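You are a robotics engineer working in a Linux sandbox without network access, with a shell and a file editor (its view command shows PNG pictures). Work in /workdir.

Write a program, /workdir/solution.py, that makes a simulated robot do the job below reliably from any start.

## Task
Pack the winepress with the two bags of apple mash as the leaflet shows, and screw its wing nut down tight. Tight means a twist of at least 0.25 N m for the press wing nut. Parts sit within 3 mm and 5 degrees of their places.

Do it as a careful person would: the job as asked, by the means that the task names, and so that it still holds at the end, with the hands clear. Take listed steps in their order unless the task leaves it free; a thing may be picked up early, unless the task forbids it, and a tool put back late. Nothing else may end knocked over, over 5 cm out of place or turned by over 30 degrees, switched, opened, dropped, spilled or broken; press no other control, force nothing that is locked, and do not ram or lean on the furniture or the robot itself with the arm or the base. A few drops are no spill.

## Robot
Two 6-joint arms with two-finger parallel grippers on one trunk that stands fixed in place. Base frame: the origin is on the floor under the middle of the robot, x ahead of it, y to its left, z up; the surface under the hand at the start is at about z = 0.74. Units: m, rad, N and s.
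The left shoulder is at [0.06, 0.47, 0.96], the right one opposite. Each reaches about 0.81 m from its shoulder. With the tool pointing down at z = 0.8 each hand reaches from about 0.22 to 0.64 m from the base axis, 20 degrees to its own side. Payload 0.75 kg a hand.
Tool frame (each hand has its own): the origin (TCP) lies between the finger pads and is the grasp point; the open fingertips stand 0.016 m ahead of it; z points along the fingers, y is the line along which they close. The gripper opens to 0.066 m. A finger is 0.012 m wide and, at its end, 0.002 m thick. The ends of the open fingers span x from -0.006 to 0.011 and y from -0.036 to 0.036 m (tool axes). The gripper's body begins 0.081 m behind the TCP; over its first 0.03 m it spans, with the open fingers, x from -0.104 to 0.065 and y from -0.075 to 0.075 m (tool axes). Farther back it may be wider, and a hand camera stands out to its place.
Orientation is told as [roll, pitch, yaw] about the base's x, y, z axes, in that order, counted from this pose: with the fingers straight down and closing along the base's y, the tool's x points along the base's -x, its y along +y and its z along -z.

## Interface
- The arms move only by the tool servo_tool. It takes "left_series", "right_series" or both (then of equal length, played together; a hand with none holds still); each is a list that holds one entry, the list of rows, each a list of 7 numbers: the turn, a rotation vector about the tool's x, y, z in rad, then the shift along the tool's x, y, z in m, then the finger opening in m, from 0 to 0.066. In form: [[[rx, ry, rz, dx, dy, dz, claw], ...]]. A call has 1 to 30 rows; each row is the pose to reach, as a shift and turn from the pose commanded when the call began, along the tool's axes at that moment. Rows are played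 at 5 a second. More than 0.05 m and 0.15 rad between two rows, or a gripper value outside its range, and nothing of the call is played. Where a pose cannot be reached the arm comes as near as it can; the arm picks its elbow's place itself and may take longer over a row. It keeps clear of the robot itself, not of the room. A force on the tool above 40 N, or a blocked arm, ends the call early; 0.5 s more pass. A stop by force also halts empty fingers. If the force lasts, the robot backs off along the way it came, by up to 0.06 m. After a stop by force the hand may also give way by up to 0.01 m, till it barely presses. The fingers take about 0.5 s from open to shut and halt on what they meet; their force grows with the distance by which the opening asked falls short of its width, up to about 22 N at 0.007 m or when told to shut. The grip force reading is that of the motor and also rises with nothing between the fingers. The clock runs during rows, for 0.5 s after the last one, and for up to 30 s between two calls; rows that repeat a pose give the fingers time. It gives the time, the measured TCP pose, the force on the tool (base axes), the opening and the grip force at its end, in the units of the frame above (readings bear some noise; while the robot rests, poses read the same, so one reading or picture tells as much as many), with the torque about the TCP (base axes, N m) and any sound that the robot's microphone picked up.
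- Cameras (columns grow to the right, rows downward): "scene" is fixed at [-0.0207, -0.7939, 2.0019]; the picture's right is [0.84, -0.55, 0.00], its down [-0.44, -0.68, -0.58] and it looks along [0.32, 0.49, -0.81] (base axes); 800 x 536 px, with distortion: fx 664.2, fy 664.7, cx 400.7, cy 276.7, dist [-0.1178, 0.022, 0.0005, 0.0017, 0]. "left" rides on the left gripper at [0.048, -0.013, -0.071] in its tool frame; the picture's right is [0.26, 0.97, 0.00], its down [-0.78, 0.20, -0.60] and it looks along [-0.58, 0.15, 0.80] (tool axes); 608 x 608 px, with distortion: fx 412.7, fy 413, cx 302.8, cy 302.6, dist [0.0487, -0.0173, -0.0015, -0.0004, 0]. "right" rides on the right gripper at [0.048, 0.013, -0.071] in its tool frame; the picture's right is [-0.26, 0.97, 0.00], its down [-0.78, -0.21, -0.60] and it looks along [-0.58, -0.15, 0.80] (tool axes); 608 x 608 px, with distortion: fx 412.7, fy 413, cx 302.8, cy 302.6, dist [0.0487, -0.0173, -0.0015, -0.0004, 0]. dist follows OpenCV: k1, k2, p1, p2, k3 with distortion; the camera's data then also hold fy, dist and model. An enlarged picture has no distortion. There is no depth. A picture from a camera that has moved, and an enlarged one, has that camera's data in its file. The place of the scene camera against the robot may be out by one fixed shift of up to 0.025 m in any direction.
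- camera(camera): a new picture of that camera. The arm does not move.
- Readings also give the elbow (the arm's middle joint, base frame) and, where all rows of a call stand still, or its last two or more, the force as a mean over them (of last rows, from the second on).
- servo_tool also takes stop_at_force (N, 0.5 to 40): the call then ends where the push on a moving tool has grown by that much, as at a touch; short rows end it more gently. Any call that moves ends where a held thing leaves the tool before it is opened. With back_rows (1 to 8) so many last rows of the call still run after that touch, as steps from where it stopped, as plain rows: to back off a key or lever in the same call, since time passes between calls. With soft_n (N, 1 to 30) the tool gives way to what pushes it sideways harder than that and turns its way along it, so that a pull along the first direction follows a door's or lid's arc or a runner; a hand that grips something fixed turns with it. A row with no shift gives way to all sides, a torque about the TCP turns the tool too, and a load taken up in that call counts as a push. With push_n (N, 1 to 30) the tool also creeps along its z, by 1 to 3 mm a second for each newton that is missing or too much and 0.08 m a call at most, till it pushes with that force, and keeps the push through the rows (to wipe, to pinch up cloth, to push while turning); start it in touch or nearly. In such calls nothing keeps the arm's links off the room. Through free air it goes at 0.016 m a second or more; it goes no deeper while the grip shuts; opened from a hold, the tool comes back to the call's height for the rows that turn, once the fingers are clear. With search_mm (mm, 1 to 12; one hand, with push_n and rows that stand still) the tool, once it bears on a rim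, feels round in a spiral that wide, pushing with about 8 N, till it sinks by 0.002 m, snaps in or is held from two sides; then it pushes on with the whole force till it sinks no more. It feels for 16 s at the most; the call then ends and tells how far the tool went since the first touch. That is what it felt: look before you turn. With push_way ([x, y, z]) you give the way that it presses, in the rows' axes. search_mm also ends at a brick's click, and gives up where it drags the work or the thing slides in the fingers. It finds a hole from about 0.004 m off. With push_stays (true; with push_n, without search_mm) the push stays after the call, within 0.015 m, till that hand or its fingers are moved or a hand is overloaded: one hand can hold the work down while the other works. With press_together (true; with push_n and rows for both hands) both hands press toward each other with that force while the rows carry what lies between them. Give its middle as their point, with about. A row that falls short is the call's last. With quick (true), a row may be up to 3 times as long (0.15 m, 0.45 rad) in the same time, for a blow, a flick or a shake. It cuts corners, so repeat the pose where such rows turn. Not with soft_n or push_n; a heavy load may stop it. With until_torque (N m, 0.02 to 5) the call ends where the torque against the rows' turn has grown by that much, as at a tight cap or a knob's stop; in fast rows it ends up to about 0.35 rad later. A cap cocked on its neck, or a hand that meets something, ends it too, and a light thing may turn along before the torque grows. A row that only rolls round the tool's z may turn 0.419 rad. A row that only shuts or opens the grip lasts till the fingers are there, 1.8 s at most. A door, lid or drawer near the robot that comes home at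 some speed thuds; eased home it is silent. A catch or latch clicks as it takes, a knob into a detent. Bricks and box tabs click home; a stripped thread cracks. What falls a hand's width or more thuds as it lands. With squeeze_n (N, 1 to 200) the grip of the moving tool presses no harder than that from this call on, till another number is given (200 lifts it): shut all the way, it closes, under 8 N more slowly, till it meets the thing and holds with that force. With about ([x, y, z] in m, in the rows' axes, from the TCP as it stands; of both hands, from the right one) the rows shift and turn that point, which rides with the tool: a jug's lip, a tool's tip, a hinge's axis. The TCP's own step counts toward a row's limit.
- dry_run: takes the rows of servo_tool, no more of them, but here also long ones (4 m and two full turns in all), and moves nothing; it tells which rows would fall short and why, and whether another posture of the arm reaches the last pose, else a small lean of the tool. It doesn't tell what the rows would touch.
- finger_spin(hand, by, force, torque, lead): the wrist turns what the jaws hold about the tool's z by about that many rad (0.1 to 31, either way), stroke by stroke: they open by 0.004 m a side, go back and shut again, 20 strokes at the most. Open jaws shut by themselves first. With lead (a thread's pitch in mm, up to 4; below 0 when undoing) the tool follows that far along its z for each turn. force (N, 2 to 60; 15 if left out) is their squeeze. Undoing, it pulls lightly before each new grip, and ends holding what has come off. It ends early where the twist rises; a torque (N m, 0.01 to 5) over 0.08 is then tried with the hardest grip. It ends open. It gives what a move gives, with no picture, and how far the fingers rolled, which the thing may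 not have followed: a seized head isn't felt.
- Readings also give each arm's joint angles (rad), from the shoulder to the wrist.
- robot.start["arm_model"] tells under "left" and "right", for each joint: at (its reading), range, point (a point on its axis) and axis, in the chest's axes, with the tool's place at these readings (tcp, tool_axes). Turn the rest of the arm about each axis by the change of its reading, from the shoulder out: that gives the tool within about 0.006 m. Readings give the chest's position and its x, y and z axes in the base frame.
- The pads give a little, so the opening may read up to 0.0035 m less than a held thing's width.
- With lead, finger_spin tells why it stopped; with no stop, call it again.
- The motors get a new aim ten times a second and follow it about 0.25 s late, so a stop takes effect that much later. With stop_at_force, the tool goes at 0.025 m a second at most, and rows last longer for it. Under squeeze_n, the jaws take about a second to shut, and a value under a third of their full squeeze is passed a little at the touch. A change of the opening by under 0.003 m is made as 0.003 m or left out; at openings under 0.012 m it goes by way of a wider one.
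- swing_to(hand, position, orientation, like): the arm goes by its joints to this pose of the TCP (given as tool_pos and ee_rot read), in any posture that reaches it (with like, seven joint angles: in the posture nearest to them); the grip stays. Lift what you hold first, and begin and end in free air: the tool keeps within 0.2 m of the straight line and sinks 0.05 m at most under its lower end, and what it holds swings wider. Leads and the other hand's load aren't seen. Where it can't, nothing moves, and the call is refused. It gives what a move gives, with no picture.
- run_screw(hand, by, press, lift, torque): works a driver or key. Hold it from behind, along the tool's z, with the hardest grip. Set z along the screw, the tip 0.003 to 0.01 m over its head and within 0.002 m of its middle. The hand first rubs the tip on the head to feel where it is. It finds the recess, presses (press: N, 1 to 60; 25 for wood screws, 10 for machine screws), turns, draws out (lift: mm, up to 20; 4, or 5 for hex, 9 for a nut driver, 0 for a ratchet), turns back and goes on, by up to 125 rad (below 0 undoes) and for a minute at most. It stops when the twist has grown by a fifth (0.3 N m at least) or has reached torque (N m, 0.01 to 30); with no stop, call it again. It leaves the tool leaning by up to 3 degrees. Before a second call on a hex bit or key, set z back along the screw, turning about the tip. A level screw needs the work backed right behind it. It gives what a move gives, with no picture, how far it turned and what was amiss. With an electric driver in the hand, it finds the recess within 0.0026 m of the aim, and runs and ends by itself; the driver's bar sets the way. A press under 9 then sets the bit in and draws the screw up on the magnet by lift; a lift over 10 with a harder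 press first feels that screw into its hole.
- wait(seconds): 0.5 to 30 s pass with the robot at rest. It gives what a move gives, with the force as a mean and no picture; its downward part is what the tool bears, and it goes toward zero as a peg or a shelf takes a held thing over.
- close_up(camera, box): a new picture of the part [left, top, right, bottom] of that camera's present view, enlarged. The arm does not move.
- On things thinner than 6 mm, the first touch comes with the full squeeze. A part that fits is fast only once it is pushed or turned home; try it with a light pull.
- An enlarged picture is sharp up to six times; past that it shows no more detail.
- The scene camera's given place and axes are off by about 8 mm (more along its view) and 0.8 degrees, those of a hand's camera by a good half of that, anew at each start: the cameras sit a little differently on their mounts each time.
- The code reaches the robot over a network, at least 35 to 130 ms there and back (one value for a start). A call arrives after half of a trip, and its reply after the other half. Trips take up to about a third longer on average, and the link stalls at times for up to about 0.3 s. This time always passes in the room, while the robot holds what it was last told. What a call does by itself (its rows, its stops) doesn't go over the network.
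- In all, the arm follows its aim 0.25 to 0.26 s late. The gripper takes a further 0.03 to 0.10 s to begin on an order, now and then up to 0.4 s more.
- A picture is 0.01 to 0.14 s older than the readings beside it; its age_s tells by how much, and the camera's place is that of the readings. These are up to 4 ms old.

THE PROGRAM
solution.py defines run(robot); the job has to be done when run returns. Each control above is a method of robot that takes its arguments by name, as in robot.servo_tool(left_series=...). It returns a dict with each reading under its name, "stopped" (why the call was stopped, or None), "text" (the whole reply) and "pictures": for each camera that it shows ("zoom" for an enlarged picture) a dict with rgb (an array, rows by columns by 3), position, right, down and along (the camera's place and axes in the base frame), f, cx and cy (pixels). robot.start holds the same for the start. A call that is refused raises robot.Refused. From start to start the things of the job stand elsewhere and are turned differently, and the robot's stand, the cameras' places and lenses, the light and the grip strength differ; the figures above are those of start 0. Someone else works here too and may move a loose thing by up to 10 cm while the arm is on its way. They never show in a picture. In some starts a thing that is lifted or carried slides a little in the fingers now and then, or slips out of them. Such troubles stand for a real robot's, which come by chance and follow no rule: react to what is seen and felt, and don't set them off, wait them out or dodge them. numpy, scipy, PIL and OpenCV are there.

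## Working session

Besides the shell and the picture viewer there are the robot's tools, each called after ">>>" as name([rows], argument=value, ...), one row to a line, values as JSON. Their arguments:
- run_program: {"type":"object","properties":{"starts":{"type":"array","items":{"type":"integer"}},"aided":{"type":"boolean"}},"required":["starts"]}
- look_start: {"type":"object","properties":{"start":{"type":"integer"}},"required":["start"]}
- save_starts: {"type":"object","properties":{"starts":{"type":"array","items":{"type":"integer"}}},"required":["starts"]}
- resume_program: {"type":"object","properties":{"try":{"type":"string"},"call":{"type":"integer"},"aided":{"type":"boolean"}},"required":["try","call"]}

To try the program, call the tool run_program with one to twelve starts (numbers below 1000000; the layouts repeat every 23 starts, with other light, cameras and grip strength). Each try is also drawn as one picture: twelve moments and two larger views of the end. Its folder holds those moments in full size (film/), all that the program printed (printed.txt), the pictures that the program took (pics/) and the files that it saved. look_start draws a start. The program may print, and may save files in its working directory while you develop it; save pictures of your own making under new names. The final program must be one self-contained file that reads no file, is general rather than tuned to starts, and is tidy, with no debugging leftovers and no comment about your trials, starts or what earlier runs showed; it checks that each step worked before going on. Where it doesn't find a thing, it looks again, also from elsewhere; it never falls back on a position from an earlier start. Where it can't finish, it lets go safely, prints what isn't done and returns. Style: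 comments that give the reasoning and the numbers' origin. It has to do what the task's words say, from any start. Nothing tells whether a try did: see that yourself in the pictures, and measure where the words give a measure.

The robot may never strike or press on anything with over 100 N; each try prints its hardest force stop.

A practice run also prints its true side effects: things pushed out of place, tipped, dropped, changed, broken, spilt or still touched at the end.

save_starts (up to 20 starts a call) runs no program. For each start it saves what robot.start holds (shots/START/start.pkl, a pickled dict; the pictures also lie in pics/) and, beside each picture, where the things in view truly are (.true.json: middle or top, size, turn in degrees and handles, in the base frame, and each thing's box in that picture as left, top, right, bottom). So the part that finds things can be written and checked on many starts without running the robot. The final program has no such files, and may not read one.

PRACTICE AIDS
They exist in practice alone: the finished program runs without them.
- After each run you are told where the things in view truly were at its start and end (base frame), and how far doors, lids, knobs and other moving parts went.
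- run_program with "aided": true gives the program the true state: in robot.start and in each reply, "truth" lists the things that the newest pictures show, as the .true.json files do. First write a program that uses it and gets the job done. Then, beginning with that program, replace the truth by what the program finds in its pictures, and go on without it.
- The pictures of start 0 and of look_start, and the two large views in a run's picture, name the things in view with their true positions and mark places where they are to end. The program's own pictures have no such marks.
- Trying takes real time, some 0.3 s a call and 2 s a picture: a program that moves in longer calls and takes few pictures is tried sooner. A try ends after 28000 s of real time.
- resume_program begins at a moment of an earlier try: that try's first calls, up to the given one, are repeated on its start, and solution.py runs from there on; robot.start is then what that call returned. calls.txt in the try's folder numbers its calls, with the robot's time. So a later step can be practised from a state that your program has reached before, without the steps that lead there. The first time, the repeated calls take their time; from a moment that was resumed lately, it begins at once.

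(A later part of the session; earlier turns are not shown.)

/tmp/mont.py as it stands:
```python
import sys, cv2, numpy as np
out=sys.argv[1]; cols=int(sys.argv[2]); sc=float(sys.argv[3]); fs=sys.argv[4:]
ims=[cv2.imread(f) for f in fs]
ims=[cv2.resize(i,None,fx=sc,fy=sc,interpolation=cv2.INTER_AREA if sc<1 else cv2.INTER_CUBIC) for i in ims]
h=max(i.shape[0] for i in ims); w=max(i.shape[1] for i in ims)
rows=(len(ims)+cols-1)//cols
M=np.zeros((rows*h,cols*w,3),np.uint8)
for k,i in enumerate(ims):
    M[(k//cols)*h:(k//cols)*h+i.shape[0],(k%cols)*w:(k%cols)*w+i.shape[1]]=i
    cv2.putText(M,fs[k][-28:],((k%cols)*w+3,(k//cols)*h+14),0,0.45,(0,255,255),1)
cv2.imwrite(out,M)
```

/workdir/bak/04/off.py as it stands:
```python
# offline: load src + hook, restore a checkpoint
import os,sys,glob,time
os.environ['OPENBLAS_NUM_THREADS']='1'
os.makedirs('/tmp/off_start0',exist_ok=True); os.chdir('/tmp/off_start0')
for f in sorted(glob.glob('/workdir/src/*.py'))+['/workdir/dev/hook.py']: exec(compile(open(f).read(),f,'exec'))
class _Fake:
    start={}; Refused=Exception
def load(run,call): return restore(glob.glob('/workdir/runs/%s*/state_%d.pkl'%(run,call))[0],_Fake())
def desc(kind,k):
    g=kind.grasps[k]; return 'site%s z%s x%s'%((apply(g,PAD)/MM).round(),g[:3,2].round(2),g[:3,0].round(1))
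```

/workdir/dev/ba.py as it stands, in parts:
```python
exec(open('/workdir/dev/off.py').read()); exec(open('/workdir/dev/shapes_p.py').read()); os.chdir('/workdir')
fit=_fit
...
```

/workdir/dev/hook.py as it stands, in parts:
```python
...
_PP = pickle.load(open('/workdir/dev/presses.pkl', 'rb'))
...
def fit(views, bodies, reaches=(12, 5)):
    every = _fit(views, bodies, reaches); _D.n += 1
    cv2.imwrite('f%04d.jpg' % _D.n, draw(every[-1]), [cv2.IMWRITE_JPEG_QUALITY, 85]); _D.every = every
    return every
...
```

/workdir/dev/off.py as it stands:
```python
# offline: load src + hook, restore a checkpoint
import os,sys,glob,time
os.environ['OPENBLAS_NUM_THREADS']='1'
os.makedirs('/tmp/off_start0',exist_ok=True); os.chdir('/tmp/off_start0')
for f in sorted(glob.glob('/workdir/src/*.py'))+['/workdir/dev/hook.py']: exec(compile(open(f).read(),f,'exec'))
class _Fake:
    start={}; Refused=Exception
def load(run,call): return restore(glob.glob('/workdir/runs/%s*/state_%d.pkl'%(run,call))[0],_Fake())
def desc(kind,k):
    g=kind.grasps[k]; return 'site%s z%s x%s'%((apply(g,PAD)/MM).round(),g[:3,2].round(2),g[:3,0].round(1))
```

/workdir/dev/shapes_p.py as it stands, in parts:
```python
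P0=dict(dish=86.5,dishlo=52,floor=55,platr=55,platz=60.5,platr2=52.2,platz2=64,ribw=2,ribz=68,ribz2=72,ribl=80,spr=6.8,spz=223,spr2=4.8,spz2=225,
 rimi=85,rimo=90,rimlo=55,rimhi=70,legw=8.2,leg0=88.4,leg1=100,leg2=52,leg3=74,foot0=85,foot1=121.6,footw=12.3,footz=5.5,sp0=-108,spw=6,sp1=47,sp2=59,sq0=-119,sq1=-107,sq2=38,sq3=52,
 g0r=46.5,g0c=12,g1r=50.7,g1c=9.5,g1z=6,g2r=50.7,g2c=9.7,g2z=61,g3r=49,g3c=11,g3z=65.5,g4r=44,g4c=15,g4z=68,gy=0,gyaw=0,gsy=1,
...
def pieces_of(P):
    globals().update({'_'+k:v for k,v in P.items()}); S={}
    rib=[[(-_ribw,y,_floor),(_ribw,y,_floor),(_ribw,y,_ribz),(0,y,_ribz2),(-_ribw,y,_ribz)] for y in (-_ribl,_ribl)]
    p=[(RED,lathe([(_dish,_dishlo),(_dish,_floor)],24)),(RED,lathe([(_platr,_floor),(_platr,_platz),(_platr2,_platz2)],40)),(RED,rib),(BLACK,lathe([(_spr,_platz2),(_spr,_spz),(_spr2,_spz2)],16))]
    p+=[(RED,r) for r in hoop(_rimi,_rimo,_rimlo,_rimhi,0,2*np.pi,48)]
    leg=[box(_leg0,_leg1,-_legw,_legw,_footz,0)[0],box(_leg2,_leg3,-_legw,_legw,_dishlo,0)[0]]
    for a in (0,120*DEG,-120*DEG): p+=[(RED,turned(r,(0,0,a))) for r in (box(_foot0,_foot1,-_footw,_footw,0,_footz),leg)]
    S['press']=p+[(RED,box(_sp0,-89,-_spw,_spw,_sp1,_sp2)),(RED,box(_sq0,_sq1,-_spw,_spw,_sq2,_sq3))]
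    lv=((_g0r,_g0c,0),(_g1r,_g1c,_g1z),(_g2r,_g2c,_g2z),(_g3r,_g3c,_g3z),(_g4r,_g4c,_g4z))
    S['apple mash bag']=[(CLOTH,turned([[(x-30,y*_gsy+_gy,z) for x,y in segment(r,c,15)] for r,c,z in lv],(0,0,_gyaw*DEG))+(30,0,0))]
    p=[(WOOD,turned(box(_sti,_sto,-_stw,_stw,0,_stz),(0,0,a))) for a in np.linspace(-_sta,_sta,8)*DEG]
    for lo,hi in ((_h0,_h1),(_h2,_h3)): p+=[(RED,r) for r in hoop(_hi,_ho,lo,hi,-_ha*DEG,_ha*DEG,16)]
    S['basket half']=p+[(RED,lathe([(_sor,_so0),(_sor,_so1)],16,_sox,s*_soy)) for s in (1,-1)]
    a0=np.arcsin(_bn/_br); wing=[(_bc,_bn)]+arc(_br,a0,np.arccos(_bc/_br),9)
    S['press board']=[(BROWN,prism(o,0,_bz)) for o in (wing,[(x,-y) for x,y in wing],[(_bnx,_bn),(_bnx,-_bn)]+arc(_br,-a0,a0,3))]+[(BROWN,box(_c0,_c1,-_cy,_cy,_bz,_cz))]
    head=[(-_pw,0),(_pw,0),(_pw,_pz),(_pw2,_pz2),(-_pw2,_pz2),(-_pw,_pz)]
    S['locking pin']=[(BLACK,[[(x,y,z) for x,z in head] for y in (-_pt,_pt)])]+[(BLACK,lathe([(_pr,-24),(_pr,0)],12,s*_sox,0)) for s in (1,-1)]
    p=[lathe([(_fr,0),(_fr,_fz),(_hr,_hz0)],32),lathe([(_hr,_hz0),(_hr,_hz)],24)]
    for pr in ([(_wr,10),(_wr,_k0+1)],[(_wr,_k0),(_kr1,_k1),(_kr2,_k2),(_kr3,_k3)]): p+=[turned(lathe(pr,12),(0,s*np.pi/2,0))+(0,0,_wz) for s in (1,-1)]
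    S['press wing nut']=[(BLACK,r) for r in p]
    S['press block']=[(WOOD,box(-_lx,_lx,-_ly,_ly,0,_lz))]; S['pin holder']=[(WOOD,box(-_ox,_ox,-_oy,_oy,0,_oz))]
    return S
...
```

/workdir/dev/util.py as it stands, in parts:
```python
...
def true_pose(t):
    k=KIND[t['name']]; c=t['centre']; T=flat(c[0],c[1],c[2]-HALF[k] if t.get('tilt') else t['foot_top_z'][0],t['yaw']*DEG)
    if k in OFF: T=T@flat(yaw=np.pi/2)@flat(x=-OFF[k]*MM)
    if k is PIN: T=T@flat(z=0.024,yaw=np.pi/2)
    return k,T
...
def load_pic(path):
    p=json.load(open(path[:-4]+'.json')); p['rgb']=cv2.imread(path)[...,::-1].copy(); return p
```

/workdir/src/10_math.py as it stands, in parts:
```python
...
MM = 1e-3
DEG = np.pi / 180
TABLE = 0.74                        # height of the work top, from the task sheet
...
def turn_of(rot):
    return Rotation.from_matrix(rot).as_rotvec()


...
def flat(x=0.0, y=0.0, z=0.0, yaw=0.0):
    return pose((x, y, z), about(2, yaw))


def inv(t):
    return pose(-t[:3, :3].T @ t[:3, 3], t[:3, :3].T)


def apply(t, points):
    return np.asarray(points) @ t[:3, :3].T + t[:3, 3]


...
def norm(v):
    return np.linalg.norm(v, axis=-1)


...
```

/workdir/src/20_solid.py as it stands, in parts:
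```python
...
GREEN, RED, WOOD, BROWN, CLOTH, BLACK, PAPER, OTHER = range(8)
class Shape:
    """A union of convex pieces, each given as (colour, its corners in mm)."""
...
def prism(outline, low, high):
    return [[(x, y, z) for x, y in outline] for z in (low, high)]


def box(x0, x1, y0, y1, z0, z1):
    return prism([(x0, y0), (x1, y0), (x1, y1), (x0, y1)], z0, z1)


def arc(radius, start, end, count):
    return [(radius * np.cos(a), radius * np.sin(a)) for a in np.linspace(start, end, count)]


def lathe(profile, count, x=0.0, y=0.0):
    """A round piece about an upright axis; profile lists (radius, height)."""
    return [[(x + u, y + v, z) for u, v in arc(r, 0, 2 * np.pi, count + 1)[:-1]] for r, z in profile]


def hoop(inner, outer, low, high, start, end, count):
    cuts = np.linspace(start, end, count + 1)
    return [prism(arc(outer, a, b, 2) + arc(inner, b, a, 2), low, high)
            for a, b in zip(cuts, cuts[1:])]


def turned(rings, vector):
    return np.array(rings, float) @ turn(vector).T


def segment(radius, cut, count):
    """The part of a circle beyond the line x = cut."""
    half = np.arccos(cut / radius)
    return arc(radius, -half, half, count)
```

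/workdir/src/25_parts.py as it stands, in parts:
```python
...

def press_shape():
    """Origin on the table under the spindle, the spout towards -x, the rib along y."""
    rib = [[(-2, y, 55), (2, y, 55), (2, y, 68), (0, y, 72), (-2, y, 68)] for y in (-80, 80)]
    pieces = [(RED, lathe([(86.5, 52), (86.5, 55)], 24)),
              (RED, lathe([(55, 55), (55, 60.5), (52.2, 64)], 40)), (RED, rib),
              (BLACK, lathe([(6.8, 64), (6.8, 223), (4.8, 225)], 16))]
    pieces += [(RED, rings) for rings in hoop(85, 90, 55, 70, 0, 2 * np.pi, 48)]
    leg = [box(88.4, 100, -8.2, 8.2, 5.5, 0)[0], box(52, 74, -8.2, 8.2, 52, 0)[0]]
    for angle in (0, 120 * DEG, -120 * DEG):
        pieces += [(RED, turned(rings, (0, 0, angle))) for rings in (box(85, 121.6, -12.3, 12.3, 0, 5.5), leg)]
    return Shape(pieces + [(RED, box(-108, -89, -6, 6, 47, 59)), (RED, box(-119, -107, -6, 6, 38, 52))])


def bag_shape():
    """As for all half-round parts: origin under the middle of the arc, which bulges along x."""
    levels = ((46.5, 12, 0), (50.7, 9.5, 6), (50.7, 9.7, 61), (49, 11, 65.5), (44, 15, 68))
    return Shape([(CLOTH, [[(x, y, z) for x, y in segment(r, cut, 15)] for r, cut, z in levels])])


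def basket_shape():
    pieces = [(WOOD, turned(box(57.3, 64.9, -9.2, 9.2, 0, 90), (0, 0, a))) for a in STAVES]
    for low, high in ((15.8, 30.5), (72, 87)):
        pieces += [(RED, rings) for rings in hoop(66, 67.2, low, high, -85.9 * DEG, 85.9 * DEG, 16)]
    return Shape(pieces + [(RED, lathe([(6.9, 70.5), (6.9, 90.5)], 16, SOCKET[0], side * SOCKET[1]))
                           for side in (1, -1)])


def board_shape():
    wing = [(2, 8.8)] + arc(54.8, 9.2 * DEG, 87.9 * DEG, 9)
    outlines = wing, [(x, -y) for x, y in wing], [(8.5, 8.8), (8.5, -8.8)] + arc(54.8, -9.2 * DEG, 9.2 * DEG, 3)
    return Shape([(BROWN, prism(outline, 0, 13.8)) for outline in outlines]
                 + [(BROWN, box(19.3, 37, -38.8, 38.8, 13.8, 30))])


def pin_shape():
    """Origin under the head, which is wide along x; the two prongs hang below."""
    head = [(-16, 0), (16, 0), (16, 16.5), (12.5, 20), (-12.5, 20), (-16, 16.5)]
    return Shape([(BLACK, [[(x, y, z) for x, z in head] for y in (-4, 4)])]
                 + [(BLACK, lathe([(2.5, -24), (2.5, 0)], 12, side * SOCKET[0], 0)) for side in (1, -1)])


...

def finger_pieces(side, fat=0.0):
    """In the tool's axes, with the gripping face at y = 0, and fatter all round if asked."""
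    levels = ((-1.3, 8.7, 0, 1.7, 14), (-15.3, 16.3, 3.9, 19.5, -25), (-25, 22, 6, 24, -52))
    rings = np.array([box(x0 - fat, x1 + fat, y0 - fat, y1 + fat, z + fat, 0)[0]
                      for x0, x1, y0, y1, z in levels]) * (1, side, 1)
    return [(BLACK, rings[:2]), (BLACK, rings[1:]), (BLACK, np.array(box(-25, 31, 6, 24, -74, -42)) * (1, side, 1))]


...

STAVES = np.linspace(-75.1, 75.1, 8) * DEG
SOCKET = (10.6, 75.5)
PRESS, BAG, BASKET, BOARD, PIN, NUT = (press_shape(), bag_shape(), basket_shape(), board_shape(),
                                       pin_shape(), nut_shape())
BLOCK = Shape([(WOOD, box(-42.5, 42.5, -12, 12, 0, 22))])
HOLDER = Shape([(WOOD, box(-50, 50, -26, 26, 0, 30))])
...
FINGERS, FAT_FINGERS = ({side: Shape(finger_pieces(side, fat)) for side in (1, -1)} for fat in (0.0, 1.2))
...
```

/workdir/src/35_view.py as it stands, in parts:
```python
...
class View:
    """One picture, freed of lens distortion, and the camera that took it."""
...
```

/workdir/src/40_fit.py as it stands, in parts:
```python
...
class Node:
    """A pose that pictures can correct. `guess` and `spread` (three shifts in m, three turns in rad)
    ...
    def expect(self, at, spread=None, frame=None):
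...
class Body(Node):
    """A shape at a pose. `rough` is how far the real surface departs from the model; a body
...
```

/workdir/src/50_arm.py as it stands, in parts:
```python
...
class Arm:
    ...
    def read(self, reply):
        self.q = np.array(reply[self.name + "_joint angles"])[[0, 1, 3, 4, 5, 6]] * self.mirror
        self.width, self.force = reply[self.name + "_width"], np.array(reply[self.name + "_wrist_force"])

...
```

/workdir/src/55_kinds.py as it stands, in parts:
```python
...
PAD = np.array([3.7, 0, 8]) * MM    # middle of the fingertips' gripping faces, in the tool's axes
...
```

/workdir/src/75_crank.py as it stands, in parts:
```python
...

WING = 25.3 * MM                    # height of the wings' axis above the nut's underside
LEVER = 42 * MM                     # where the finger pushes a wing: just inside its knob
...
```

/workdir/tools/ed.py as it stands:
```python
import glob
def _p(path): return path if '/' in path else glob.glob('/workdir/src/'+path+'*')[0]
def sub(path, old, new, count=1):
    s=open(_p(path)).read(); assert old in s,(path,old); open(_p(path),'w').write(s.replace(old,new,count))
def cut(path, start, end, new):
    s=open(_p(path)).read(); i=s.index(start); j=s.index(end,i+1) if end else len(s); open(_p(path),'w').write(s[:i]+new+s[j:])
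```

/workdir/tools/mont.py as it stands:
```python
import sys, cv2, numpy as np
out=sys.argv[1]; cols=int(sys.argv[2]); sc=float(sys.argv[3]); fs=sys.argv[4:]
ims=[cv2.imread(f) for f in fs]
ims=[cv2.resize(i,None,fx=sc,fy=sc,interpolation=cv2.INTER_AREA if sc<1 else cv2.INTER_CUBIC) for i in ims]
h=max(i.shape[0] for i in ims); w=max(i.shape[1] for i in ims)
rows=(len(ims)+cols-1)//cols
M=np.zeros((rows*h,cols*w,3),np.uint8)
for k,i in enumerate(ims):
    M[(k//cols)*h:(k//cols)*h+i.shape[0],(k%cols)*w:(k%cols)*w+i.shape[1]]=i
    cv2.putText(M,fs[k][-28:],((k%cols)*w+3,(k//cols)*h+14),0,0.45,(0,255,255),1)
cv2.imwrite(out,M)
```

View /workdir/v/ov.png

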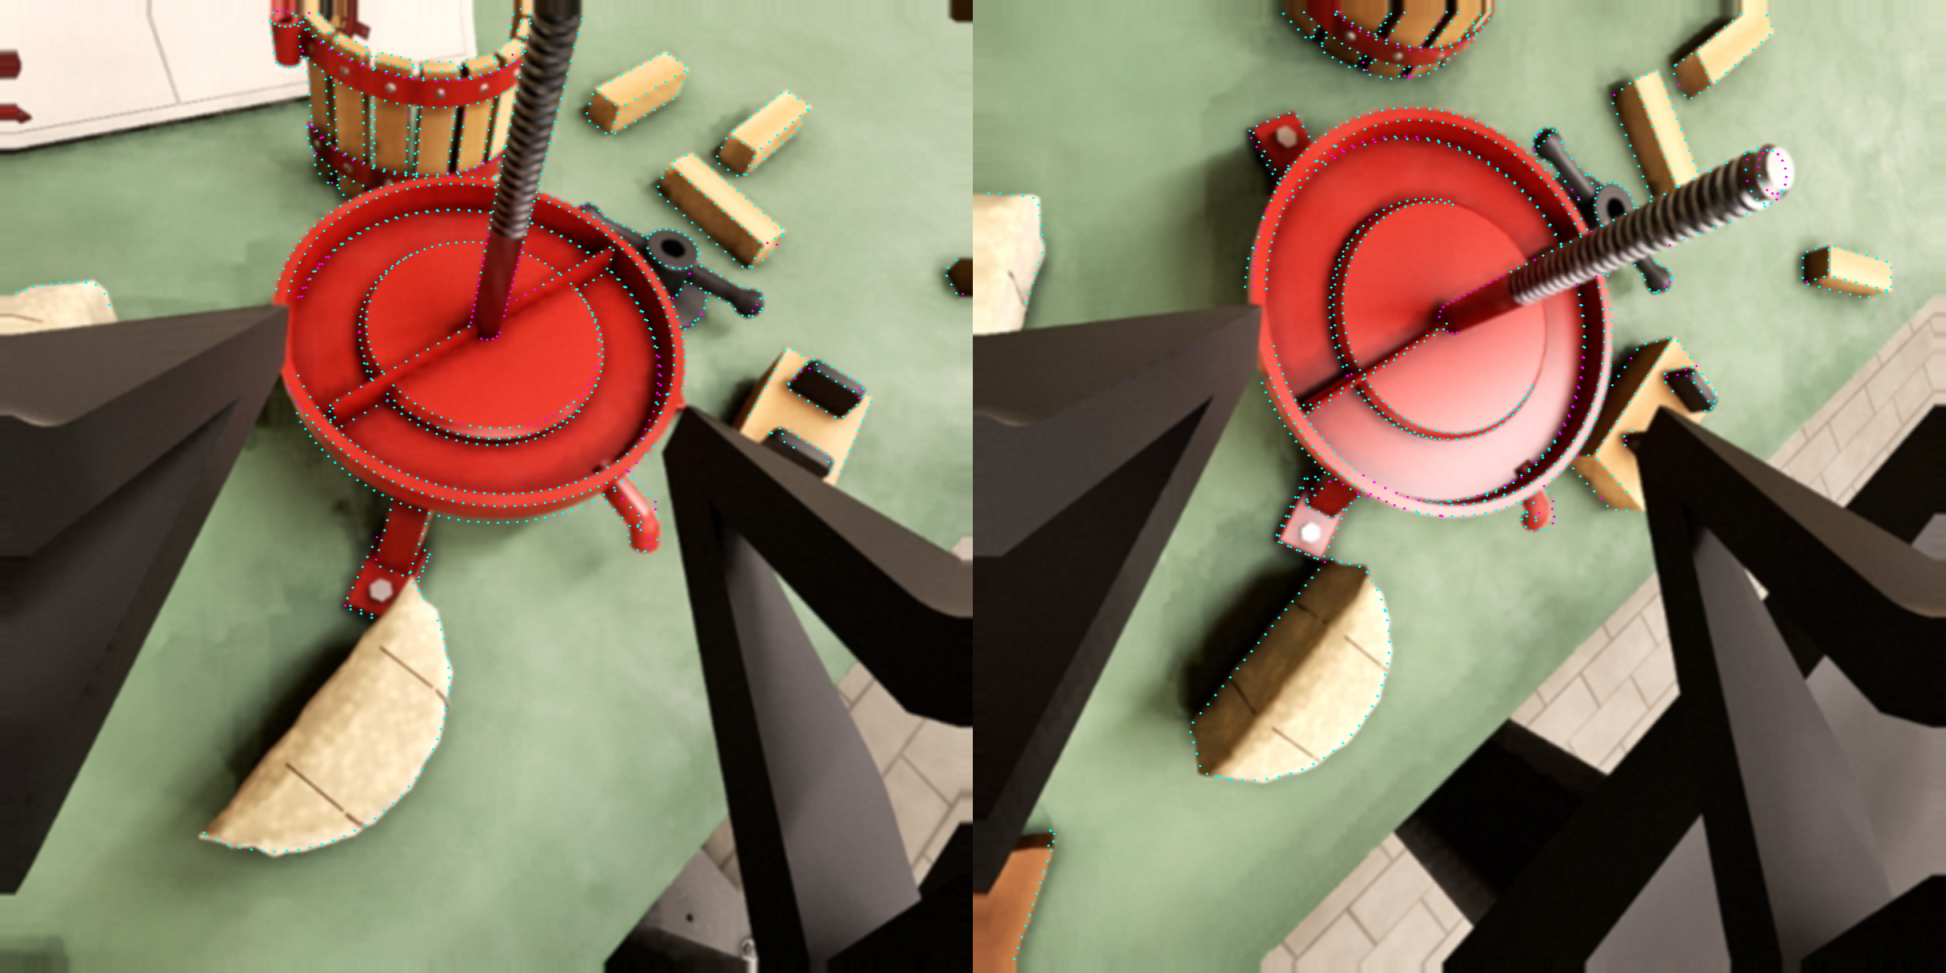

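```bash
cd /workdir && python3 - <<'EOF'
import cv2,glob,numpy as np
fs=sorted(glob.glob('runs/019_start1/pics/*left.png')+glob.glob('runs/019_start1/pics/*right.png'),key=lambda f:int(f.split('/')[-1].split('_')[0]))
print([f.split('/')[-1] for f in fs[:40]])
EOF
python3 tools/mont.py v/m.png 4 0.8 $(ls runs/019_start1/pics/*left.png runs/019_start1/pics/*right.png | sort -t/ -k4 -n | sed -n '5,20p')
```

```text
['000_left.png', '000_right.png', '013_left.png', '015_left.png', '018_left.png', '022_left.png', '024_left.png', '027_left.png', '031_left.png', '035_left.png', '040_left.png', '045_right.png', '048_right.png', '050_right.png', '056_right.png', '060_right.png', '066_right.png', '071_right.png', '075_right.png', '080_right.png', '085_right.png', '092_right.png', '095_right.png', '098_right.png', '103_right.png', '105_right.png', '108_right.png', '110_right.png', '117_right.png', '123_right.png', '129_right.png', '131_right.png', '134_right.png', '136_right.png', '140_left.png', '147_left.png', '153_left.png', '159_left.png', '162_left.png', '166_left.png']
```

View /workdir/v/m.png

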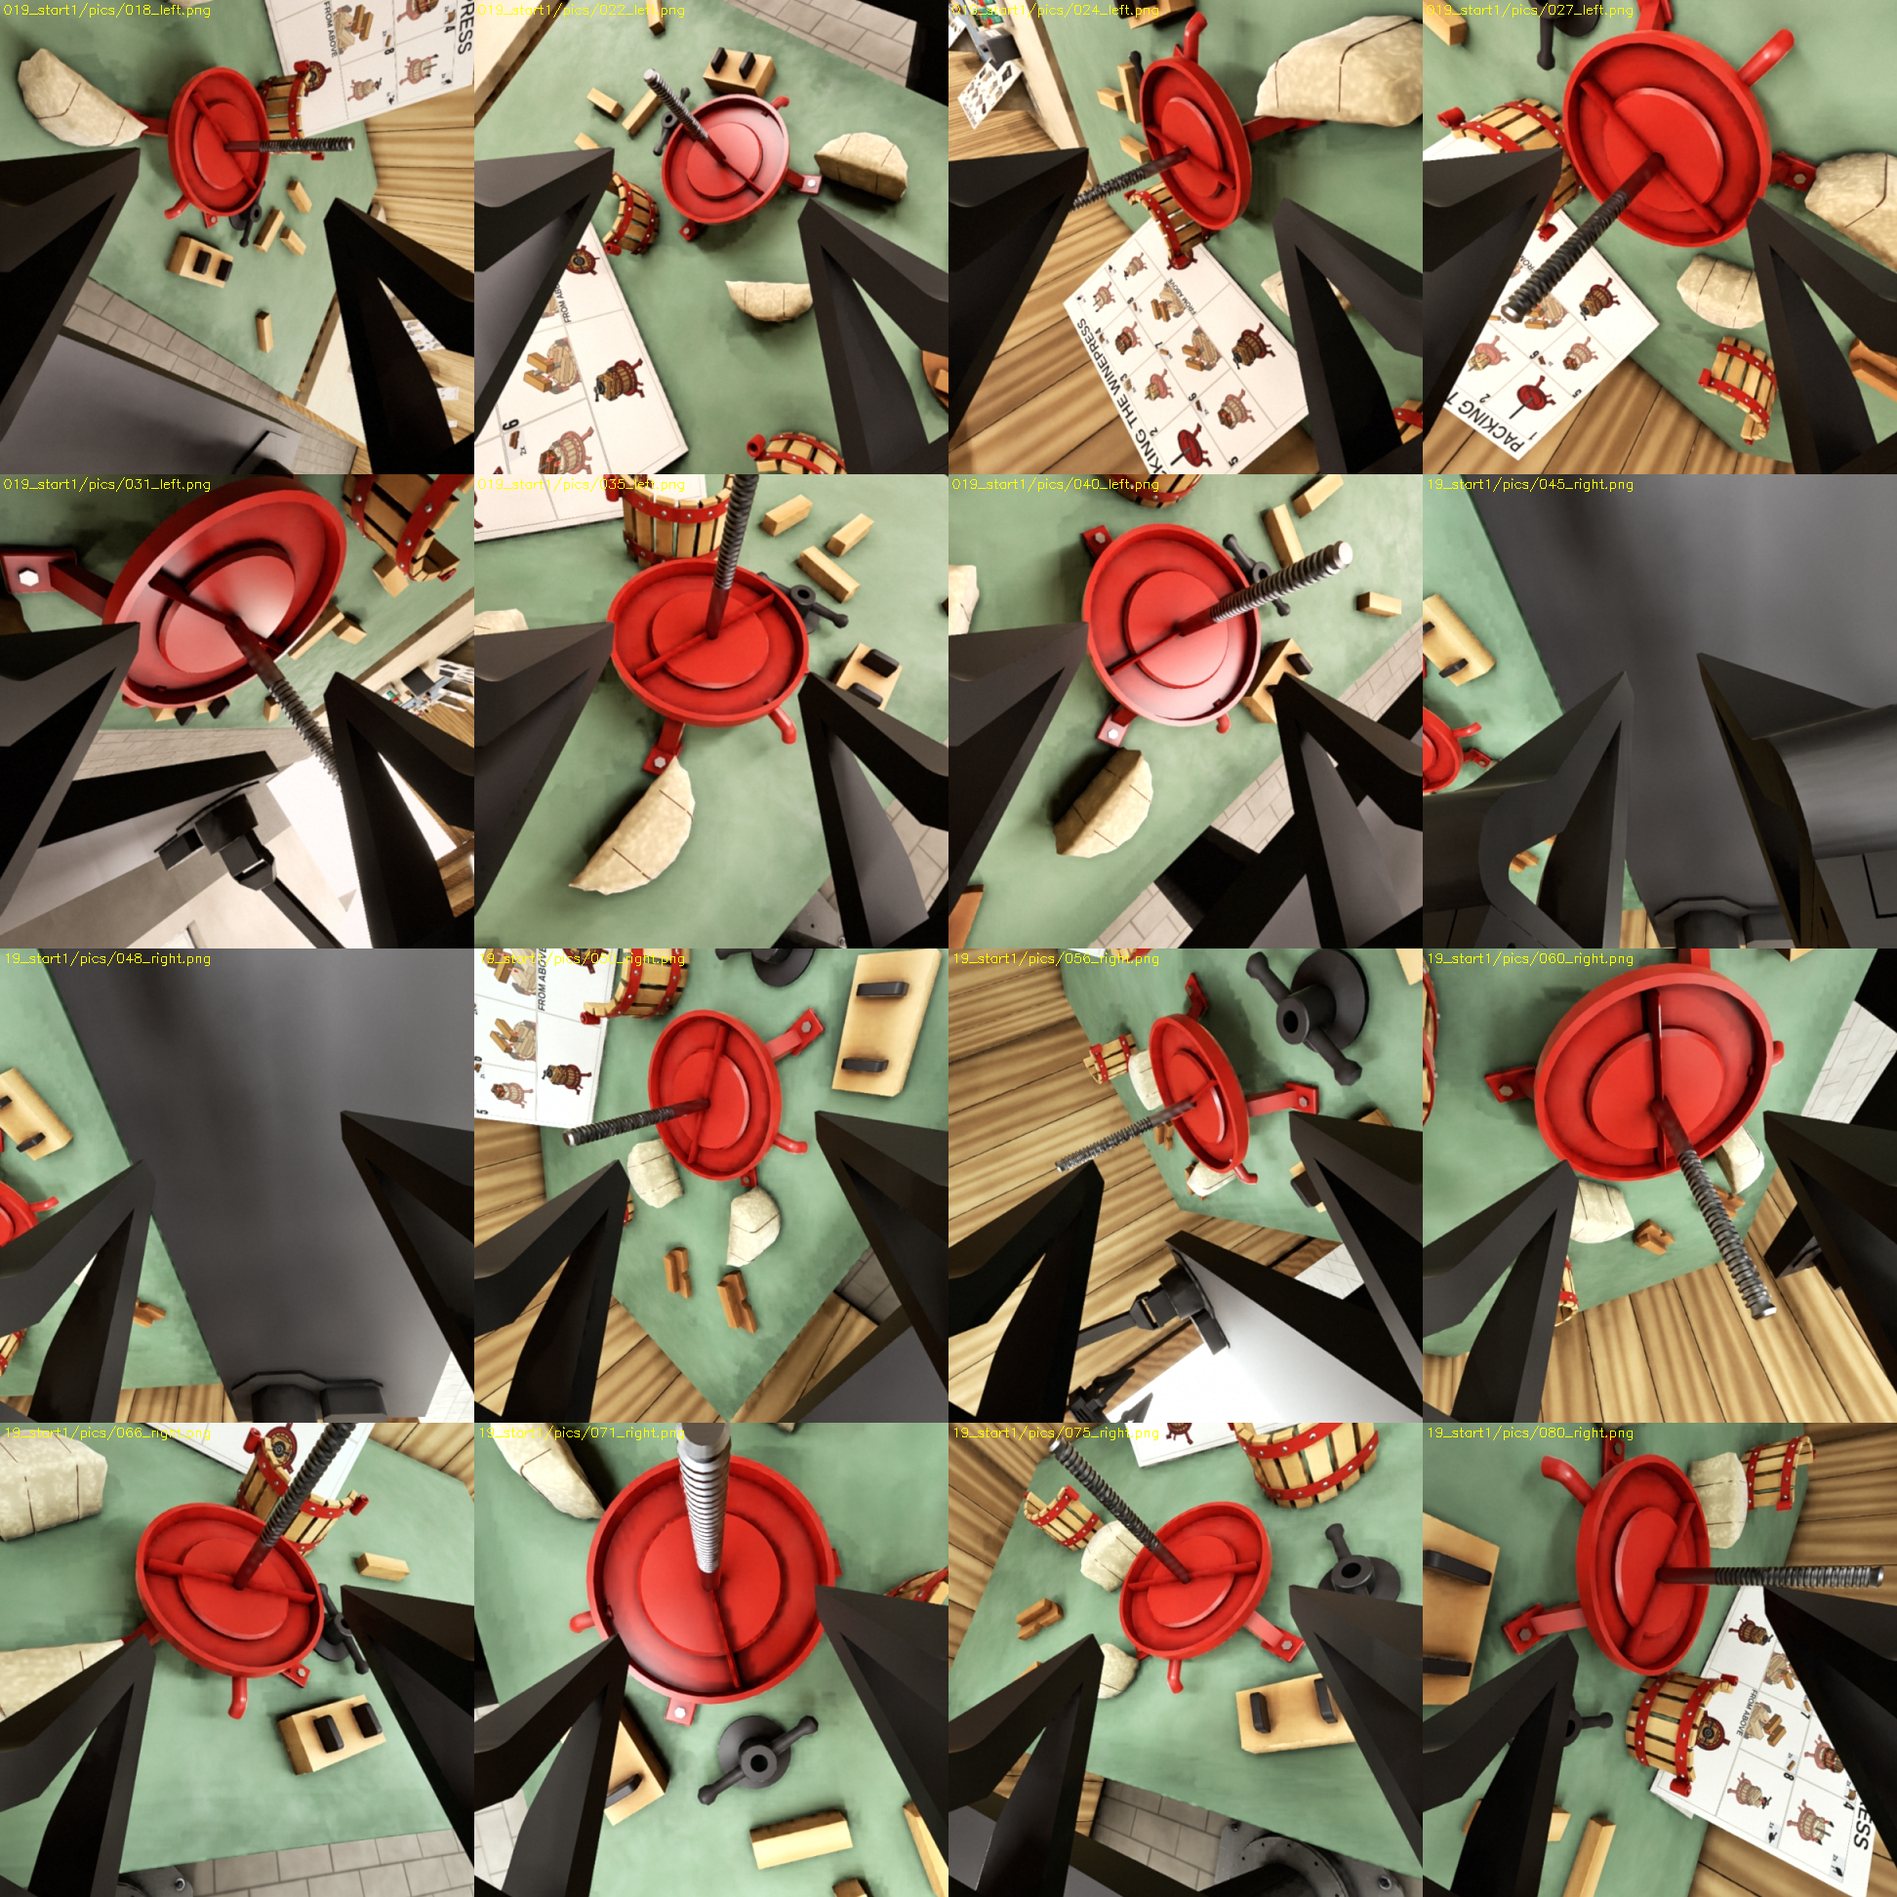

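```bash
cd /workdir && python3 - <<'EOF'
import sys; sys.path.insert(0,'/workdir/tools')
from ed import *
sub('dev/shapes_p.py',"""p=[(RED,lathe([(_dish,_dishlo),(_dish,_floor)],24)),(RED,lathe([(_platr,_floor),(_platr,_platz),(_platr2,_platz2)],40)),(RED,rib),(BLACK,lathe([(_spr,_platz2),(_spr,_spz),(_spr2,_spz2)],16))]
    p+=[(RED,r) for r in hoop(_rimi,_rimo,_rimlo,_rimhi,0,2*np.pi,48)]""",
"""p=[(RED,lathe([(_dish,_dishlo),(88,56)],24)),(RED,lathe([(_platr,51),(_platr,_platz),(_platr2,_platz2)],40)),(RED,rib),(BLACK,lathe([(_spr,55),(_spr,_spz),(_spr2,_spz2)],16))]
    wall=[(_rimi,_rimhi),(_rimo,_rimhi),(_rimo,_rimlo),(_rimi,_rimlo2)]
    p+=[(RED,[[(r*np.cos(a),r*np.sin(a),z) for r,z in wall] for a in (b,b+7.5*DEG)]) for b in np.arange(48)*7.5*DEG]""")
sub('dev/shapes_p.py',"rib=[[(-_ribw,y,_floor),(_ribw,y,_floor),","rib=[[(-_ribw,y,51),(_ribw,y,51),")
sub('dev/shapes_p.py',"P0=dict(dish=86.5,dishlo=52,floor=55,","P0=dict(dish=84,dishlo=50,rimlo2=51,")
EOF
cp dev/par3.pkl dev/par3_old.pkl; time python3 dev/ba.py 3 3 runs/019_start{0,1,3,4,5,6}
```

```text
412 views
376 bias 0.04 press 0.83 0.73; bag 0.85 1.12; half 0.84 0.63; board 0.76 0.64; pin 0.85 0.68; nut 0.92 0.56; block 0.94 0.53; holder 0.97 0.39
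375 bias 0.04 press 0.84 0.65; bag 0.86 1.13; half 0.84 0.62; board 0.76 0.64; pin 0.85 0.68; nut 0.92 0.56; block 0.94 0.53; holder 0.97 0.39
375 bias 0.04 press 0.84 0.63; bag 0.86 1.12; half 0.84 0.62; board 0.76 0.64; pin 0.85 0.67; nut 0.92 0.55; block 0.94 0.53; holder 0.97 0.38
dish=83.72? dishlo=49.48(-0.5)? rimlo2=50.61(-0.4) platr=54.98 platz=60.51 platr2=52.10 platz2=64.08 ribw=1.51(-0.5) ribz=67.50(-0.5)? ribz2=72.13 ribl=80.11 spr=6.72 spz=225.93(+2.9) spr2=5.10 spz2=228.18(+3.2) rimi=84.92 rimo=89.96 rimlo=56.95(+1.9) rimhi=69.90 legw=8.09 leg0=87.89(-0.5)? leg1=100.04 leg2=51.16(-0.8)? leg3=74.01? foot0=84.77 foot1=121.31 footw=12.44 footz=5.47 sp0=-107.47(+0.5) spw=5.39(-0.6) sp1=46.78? sp2=56.24(-2.8) sq0=-116.09(+2.9) sq1=-107.09 sq2=37.45(-0.6)? sq3=49.89(-2.1) g0r=46.50? g0c=12.82(+0.8)? g1r=51.55(+0.8) g1c=10.99(+1.5) g1z=6.24? g2r=52.26(+1.6) g2c=9.94 g2z=59.65(-1.4)? g3r=50.07(+1.1) g3c=11.54(+0.5) g3z=65.55? g4r=44.02? g4c=13.88(-1.1)? g4z=68.42(+0.4)? gy=-0.21 gyaw=-0.13 gsy=0.98 sti=57.41 sto=65.05 stw=9.13 stz=89.54(-0.5) sta=75.01 hi=65.89 ho=67.54 h0=15.81 h1=30.02(-0.5) h2=71.94 h3=86.01(-1.0) ha=85.76 sor=6.84 so0=70.00(-0.5) so1=90.03(-0.5) sox=10.78 soy=75.50 bc=2.05 bn=8.68 br=55.14 bnx=9.07(+0.6) bz=13.23(-0.6) c0=19.61 c1=37.19 cy=38.92 cz=29.21(-0.8) pw=15.80 pz=16.70 pw2=11.91(-0.6) pz2=19.85 pt=3.64(-0.4) pr=2.09(-0.4)? fr=34.13 fz=3.81 hr=15.51 hz0=7.11 hz=33.57(+0.8) wr=5.41 k0=45.90(-0.6)? kr1=7.89(-0.5) k1=51.37(-1.1)? kr2=8.01(+0.9) k2=57.04(-0.5) kr3=3.98(+0.5) k3=61.05 wz=24.83(-0.5) lx=42.25 ly=11.85 lz=21.32(-0.7) ox=49.82 oy=25.91 oz=29.88
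real	1m35.732s
user	3m4.282s
sys	0m1.060s
```

```bash
cd /workdir && python3 - <<'EOF'
import sys,pickle; sys.path.insert(0,'/workdir/tools')
from ed import *
sub('dev/shapes_p.py',"spz=223,spr2=4.8,spz2=225","spz=228,spr2=5,spz2=230")
sub('dev/shapes_p.py',"rimlo=55,","rimlo=57.5,")
sub('dev/shapes_p.py',"sp2=59,sq0=-119,sq1=-107,sq2=38,sq3=52","sp2=56,sq0=-116,sq1=-107,sq2=37.5,sq3=50")
P,B=pickle.load(open('dev/par3.pkl','rb')); P.update(spz=229,spz2=231,rimlo=58); pickle.dump((P,B),open('dev/par3.pkl','wb'))
EOF
time python3 dev/ba.py 4 3 runs/019_start{0,1,3,4,5,6} | cut -c1-600
```

```text
412 views
374 bias 0.04 press 0.82 0.66; bag 0.86 1.12; half 0.84 0.63; board 0.76 0.65; pin 0.85 0.68; nut 0.92 0.55; block 0.94 0.53; holder 0.97 0.40
375 bias 0.04 press 0.84 0.65; bag 0.86 1.13; half 0.84 0.63; board 0.76 0.65; pin 0.85 0.67; nut 0.92 0.55; block 0.94 0.53; holder 0.97 0.40
374 bias 0.04 press 0.84 0.63; bag 0.85 1.13; half 0.84 0.62; board 0.76 0.64; pin 0.85 0.67; nut 0.92 0.55; block 0.94 0.53; holder 0.97 0.39
375 bias 0.04 press 0.85 0.62; bag 0.86 1.12; half 0.84 0.62; board 0.76 0.64; pin 0.85 0.66; nut 0.92 0.55; block 0.94 0.53; holder 0.97 0.39
dish=83.47(-0.5)? dishlo=49.49(-0.5) rimlo2=51.01 platr=54.98 platz=60.51 platr2=52.09 platz2=64.09 ribw=1.26(-0.7) ribz=67.57(-0.4)? ribz2=72.12 ribl=80.16 spr=6.69 spz=226.49(-1.5) spr2=5.06 spz2=228.61(-1.4) rimi=84.92 rimo=89.97 rimlo=57.02(-0.5) rimhi=69.92 legw=8.09 leg0=87.84(-0.6)? leg1=100.03 leg2=51.18(-0.8)? leg3=73.99? foot0=84.77 foot1=121.32 footw=12.43 footz=5.49 sp0=-107.80 spw=5.47(-0.5) sp1=46.97 sp2=54.38(-1.6) sq0=-115.45(+0.6) sq1=-107.25 sq2=37.32? sq3=48.49(-1.5) g0r=46.49? g0c=12.85(+0.9)? g1r=51.53(+0.8) g1c=10.98(+1.5) g1z=6.21? g2r=52.26(+1.6) g2c=9.93 g2z=59.57(-1.4
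real	2m2.171s
user	3m58.886s
sys	0m0.822s
```

```bash
cd /workdir && python3 - <<'EOF'
import sys,pickle; sys.path.insert(0,'/workdir/tools')
from ed import *
cut('25','def press_shape','def finger_pieces','''def press_shape():
    """Origin on the table under the spindle, the spout towards -x, the rib along y. Pieces reach
    into one another, because a hollow corner shows only as a soft shadow and makes a poor edge."""
    rib = [[(-1.5, y, 51), (1.5, y, 51), (1.5, y, 67.5), (0, y, 72), (-1.5, y, 67.5)] for y in (-80, 80)]
    pieces = [(RED, lathe([(83.5, 49.5), (88, 56)], 24)), (RED, lathe([(55, 51), (55, 60.5), (52.1, 64)], 40)),
              (RED, rib), (BLACK, lathe([(6.7, 55), (6.7, 226.5), (5, 228.6)], 16))]
    pieces += [(RED, rings) for rings in hoop([(85, 70), (90, 70), (90, 57), (85, 51)], 0, 2 * np.pi, 48)]
    leg = [box(88, 100, -8.1, 8.1, 5.5, 0)[0], box(51, 74, -8.1, 8.1, 49.5, 0)[0]]
    for angle in (0, 120 * DEG, -120 * DEG):
        pieces += [(RED, turned(rings, (0, 0, angle))) for rings in (box(84.8, 121.3, -12.4, 12.4, 0, 5.5), leg)]
    return Shape(pieces + [(RED, box(-108, -89, -5.5, 5.5, 47, 54.5)), (RED, box(-115.5, -107, -5.5, 5.5, 37.5, 48.5))])


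def bag_shape():
    """As for all half-round parts: origin under the middle of the arc, which bulges along x."""
    levels = ((46.5, 12.8, 0), (51.5, 11, 6.2), (52.2, 9.9, 59.6), (50, 11.5, 65.5), (44, 13.9, 68.3))
    return Shape([(CLOTH, [[(x, 0.98 * y, z) for x, y in segment(r, cut, 15)] for r, cut, z in levels])])


def basket_shape():
    pieces = [(WOOD, turned(box(57.4, 65, -9.1, 9.1, 0, 89.6), (0, 0, a))) for a in STAVES]
    for low, high in ((15.8, 30), (72, 86)):
        band = [(65.9, low), (67.5, low), (67.5, high), (65.9, high)]
        pieces += [(RED, rings) for rings in hoop(band, -85.8 * DEG, 85.8 * DEG, 16)]
    return Shape(pieces + [(RED, lathe([(6.85, 70), (6.85, 90)], 16, SOCKET[0], side * SOCKET[1])) for side in (1, -1)])


def board_shape():
    wing = [(2, 8.7)] + arc(55.1, 9.1 * DEG, 87.9 * DEG, 9)
    outlines = wing, [(x, -y) for x, y in wing], [(9, 8.7), (9, -8.7)] + arc(55.1, -9.1 * DEG, 9.1 * DEG, 3)
    return Shape([(BROWN, prism(outline, 0, 13.3)) for outline in outlines]
                 + [(BROWN, box(19.6, 37.2, -38.9, 38.9, 13.3, 29.3))])


def pin_shape():
    """Origin under the head, which is wide along x; the two prongs hang below."""
    head = [(-15.8, 0), (15.8, 0), (15.8, 16.7), (12, 19.9), (-12, 19.9), (-15.8, 16.7)]
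    return Shape([(BLACK, [[(x, y, z) for x, z in head] for y in (-3.7, 3.7)])]
                 + [(BLACK, lathe([(2.2, -24), (2.2, 0)], 12, side * SOCKET[0], 0)) for side in (1, -1)])


def nut_shape():
    """Origin under the flange, the wings along x."""
    pieces = [lathe([(34.1, 0), (34.1, 3.8), (15.5, 7.1)], 32), lathe([(15.5, 7.1), (15.5, 33.6)], 24)]
    for profile in ([(5.4, 10), (5.4, 47)], [(5.4, 46), (7.9, 51.4), (8, 57), (4, 61)]):
        pieces += [turned(lathe(profile, 12), (0, side * np.pi / 2, 0)) + (0, 0, 24.9) for side in (1, -1)]
    return Shape([(BLACK, rings) for rings in pieces])


''')
sub('25','STAVES = np.linspace(-75.1, 75.1, 8) * DEG\nSOCKET = (10.6, 75.5)','STAVES = np.linspace(-75, 75, 8) * DEG\nSOCKET = (10.8, 75.5)')
sub('25','BLOCK = Shape([(WOOD, box(-42.5, 42.5, -12, 12, 0, 22))])','BLOCK = Shape([(WOOD, box(-42.3, 42.3, -11.9, 11.9, 0.3, 21.5))])        # 85 x 24 x 22, less its rounded edges')
cut('20','def hoop','def turned','''def hoop(section, start, end, count):
    """The pieces of a ring about z; section lists (radius, height)."""
    cuts = np.linspace(start, end, count + 1)
    return [[[(r * np.cos(a), r * np.sin(a), z) for r, z in section] for a in ends] for ends in zip(cuts, cuts[1:])]


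''')
sub('75','WING = 25.3 * MM ','WING = 24.9 * MM ')
EOF
cat > dev/cam_true.py <<'EOF'
# the true camera pose of every hand view (fit against the true poses), kept beside the views
exec(open('/workdir/dev/off.py').read()); os.chdir('/workdir'); fit=_fit
import multiprocessing as mp
def data(d):
    s=int(d.split('start')[-1]); V,A=pickle.load(open(d+'/views.pkl','rb')); px,py=_PP[s%23] if s%23 in _PP else np.round(V[0]['press'][:2,3]/.05)*.05
    F=sorted([f for f in glob.glob(d+'/pics/*.png') if f.endswith(('left.png','right.png')) and '/000_' not in f],key=lambda f:int(f.split('/')[-1].split('_')[0])); assert len(F)==len(V),(len(F),len(V))
    return [(f,v,flat(px,py,TABLE)) for f,v in zip(F,V)]
def one(job):
    f,v,press=job; W=press@inv(v['press']); cam=Node(W@v['view']); view=View(load_pic(f),cam)
    cam.expect(W@v['tool']@v['mount'],np.array([5*MM]*3+[1*DEG]*3)); cam.pose=W@v['view']
    view.riders=[Body(FAT_FINGERS[s],inv(v['mount'])@flat(y=s*v['width']/2)) for s in (1,-1)]; view.gain=view.focal*MM/.14
    bodies=[Body(PRESS,press,rough=.3*MM)]; held=apply(W@v['tool'],PAD)
    for t in v['truth']:
        if t['name'] not in KIND: continue
        k,T=true_pose(t); mine=v['load'] and norm(np.array(t['centre'])-held)<.075 and v['load'].split()[-1] in t['name']
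        if mine: view.blockers.append(Body(k,W@v['tool']@v['grip']))
        elif not t.get('tilt'): bodies.append(Body(k,T,np.array([.35*MM,.35*MM,.25*MM,.05*DEG,.05*DEG,.3*DEG]),rough=(.9 if k is BAG else .3)*MM))
    try: L=fit([view],bodies,(6,3,1.5))[0]
    except ValueError: return None
    if len(L.match)<60 or (L.match>.5).mean()<.55: return None
    return inv(W)@cam.pose, cam.cov
if __name__=='__main__':
    for run in sys.argv[1:]:
        d=glob.glob('runs/%s*'%run)[0]; jobs=data(d)
        with mp.Pool(2) as pool: R=pool.map(one,jobs,8)
        pickle.dump(R,open(d+'/cams.pkl','wb')); print(run,len(R),sum(r is not None for r in R))
EOF
time python3 dev/cam_true.py 019_start{0,1,3,4,5,6}
cat > /tmp/ce.py <<'EOF'
exec(open('/workdir/dev/off.py').read()); os.chdir('/workdir')
for run in sys.argv[1:]:
    d=glob.glob('runs/%s*'%run)[0]; V,A=pickle.load(open(d+'/views.pkl','rb')); R=pickle.load(open(d+'/cams.pkl','rb')); rows={}
    for v,r in zip(V[18:],R[18:]):
        if r is None: continue
        tip=apply(inv(v['mount']),PAD); near=norm(apply(v['tool'],PAD)[:2]-v['press'][:2,3])<.11
        T=apply(r[0],tip); e1=(apply(v['tool']@v['mount'],tip)-T)/MM; e2=(apply(v['view'],tip)-T)/MM
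        rows.setdefault((v['arm'],near,bool(v['load'])),[]).append(np.r_[e1,e2,norm(turn_of((inv(r[0])@v['tool']@v['mount'])[:3,:3]))/DEG])
    print(run)
    for k,x in sorted(rows.items()):
        x=np.array(x); print('  %-5s near=%d load=%d n=%3d'%(*k,len(x)),'model mean',x[:,:3].mean(0).round(1),'sd',x[:,:3].std(0).round(1),'| fixed mean',x[:,3:6].mean(0).round(1),'sd',x[:,3:6].std(0).round(1),'ang %.2f'%x[:,6].mean())
EOF
python3 /tmp/ce.py 019_start{0,1,3,6}
```

```text
019_start0 245 223
019_start1 213 202
019_start3 246 216
019_start4 73 64
019_start5 223 196
019_start6 241 211
019_start0
  left  near=0 load=0 n= 15 model mean [-1.  -0.1  1.5] sd [0.8 1.  0.5] | fixed mean [-1.  -0.1  1.5] sd [0.8 1.  0.5] ang 0.29
  left  near=0 load=1 n=  3 model mean [-1.  -0.1  1.7] sd [0.3 1.1 0.4] | fixed mean [-1.  -0.1  1.7] sd [0.3 1.1 0.4] ang 0.40
  left  near=1 load=0 n=  2 model mean [1.4 0.7 2.2] sd [0.2 0.2 0.2] | fixed mean [1.  0.6 0. ] sd [0.2 0.  0. ] ang 0.17
  left  near=1 load=1 n=  6 model mean [0.8 0.5 1.9] sd [0.4 0.3 0.5] | fixed mean [ 0.2  0.5 -0.1] sd [0.1 0.2 0.4] ang 0.21
  right near=0 load=0 n= 36 model mean [ 0.1 -0.8  1. ] sd [0.6 0.5 0.9] | fixed mean [ 0.1 -0.8  1. ] sd [0.6 0.5 0.9] ang 0.42
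  right near=0 load=1 n=  7 model mean [-0.2 -0.4  0.4] sd [0.5 1.2 1.1] | fixed mean [-0.2 -0.4  0.4] sd [0.5 1.2 1.1] ang 0.37
  right near=1 load=0 n= 42 model mean [0.  0.6 1.5] sd [0.8 0.8 0.7] | fixed mean [-0.3  0.7 -0.2] sd [0.4 0.5 0.9] ang 0.31
  right near=1 load=1 n= 98 model mean [0.1 0.3 1.4] sd [0.9 0.8 0.6] | fixed mean [-0.1  0.4  0.2] sd [0.5 0.5 0.8] ang 0.37
019_start1
  left  near=0 load=0 n= 18 model mean [ 0.9 -0.5  2.8] sd [1.4 1.4 1.4] | fixed mean [ 1.  -0.5  2.8] sd [1.4 1.4 1.4] ang 0.45
  left  near=0 load=1 n=  4 model mean [ 1.2 -0.5  1.6] sd [0.9 0.7 0.7] | fixed mean [ 1.2 -0.5  1.6] sd [0.9 0.7 0.7] ang 0.37
  left  near=1 load=0 n= 10 model mean [ 0.3 -0.3  2.6] sd [0.4 0.8 0.5] | fixed mean [ 0.5 -0.8  1. ] sd [0.3 0.4 0.6] ang 0.30
  left  near=1 load=1 n= 27 model mean [0.1 0.1 2.4] sd [0.5 0.8 0.6] | fixed mean [-0.   0.   0.9] sd [0.4 0.6 0.6] ang 0.28
  right near=0 load=0 n= 30 model mean [-1.1 -0.6  0.6] sd [0.6 0.7 0.7] | fixed mean [-1.1 -0.6  0.6] sd [0.6 0.7 0.7] ang 0.38
  right near=0 load=1 n=  7 model mean [-0.6 -0.1 -0.3] sd [1.1 0.6 1.7] | fixed mean [-0.6 -0.1 -0.3] sd [1.1 0.6 1.7] ang 0.60
  right near=1 load=0 n= 25 model mean [-0.3 -0.9  1.2] sd [0.6 0.5 0.5] | fixed mean [-0.5 -0.9  0.3] sd [0.6 0.5 0.6] ang 0.36
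  right near=1 load=1 n= 65 model mean [-0.4 -0.8  1.1] sd [0.7 0.6 0.5] | fixed mean [-0.4 -0.8  0.1] sd [0.7 0.5 0.7] ang 0.40
019_start3
  left  near=0 load=0 n= 12 model mean [-0.5 -0.7  3.4] sd [1.3 1.4 0.8] | fixed mean [-0.5 -0.7  3.4] sd [1.3 1.4 0.8] ang 0.47
  left  near=0 load=1 n=  4 model mean [-0.2 -0.4  1.8] sd [0.8 0.9 0.6] | fixed mean [-0.2 -0.4  1.8] sd [0.8 0.9 0.6] ang 0.63
  right near=0 load=0 n= 45 model mean [ 0.  -0.6  1.6] sd [0.8 0.5 0.6] | fixed mean [ 0.  -0.6  1.6] sd [0.8 0.5 0.6] ang 0.31
  right near=0 load=1 n=  7 model mean [-0.8 -0.8  1.6] sd [0.3 1.  0.4] | fixed mean [-0.8 -0.8  1.6] sd [0.3 1.  0.4] ang 0.40
  right near=1 load=0 n= 34 model mean [-0.1  0.2  1.9] sd [0.5 0.5 0.4] | fixed mean [-0.4 -0.2 -0. ] sd [0.4 0.5 0.6] ang 0.22
  right near=1 load=1 n= 99 model mean [-0.3  0.1  1.9] sd [0.6 0.5 0.5] | fixed mean [-0.4 -0.2  0.4] sd [0.4 0.5 0.8] ang 0.25
019_start6
  left  near=0 load=0 n= 12 model mean [ 0.6 -0.3 -0.3] sd [0.5 0.6 0.7] | fixed mean [ 0.6 -0.3 -0.3] sd [0.5 0.6 0.7] ang 0.29
  left  near=0 load=1 n=  3 model mean [-0.4 -0.9 -1.8] sd [1.7 2.  3. ] | fixed mean [-0.4 -0.9 -1.8] sd [1.7 2.  3. ] ang 0.93
  right near=0 load=0 n= 44 model mean [ 0.  -1.6  0.2] sd [1.9 0.6 1.2] | fixed mean [ 0.  -1.6  0.2] sd [1.9 0.6 1.2] ang 0.46
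  right near=0 load=1 n=  6 model mean [ 0.2 -1.3  0.5] sd [1.9 1.  0.9] | fixed mean [ 0.2 -1.3  0.5] sd [1.9 1.  0.9] ang 0.47
  right near=1 load=0 n= 41 model mean [-1.7  0.1  0.5] sd [1.  0.9 0.6] | fixed mean [-1.6 -0.5  0. ] sd [0.9 0.5 1. ] ang 0.35
  right near=1 load=1 n= 91 model mean [-1.3 -0.3  0.7] sd [0.6 0.7 0.6] | fixed mean [-1.  -0.5  0.1] sd [0.7 0.6 0.7] ang 0.37
real	1m23.528s
user	2m42.252s
sys	0m1.073s
```

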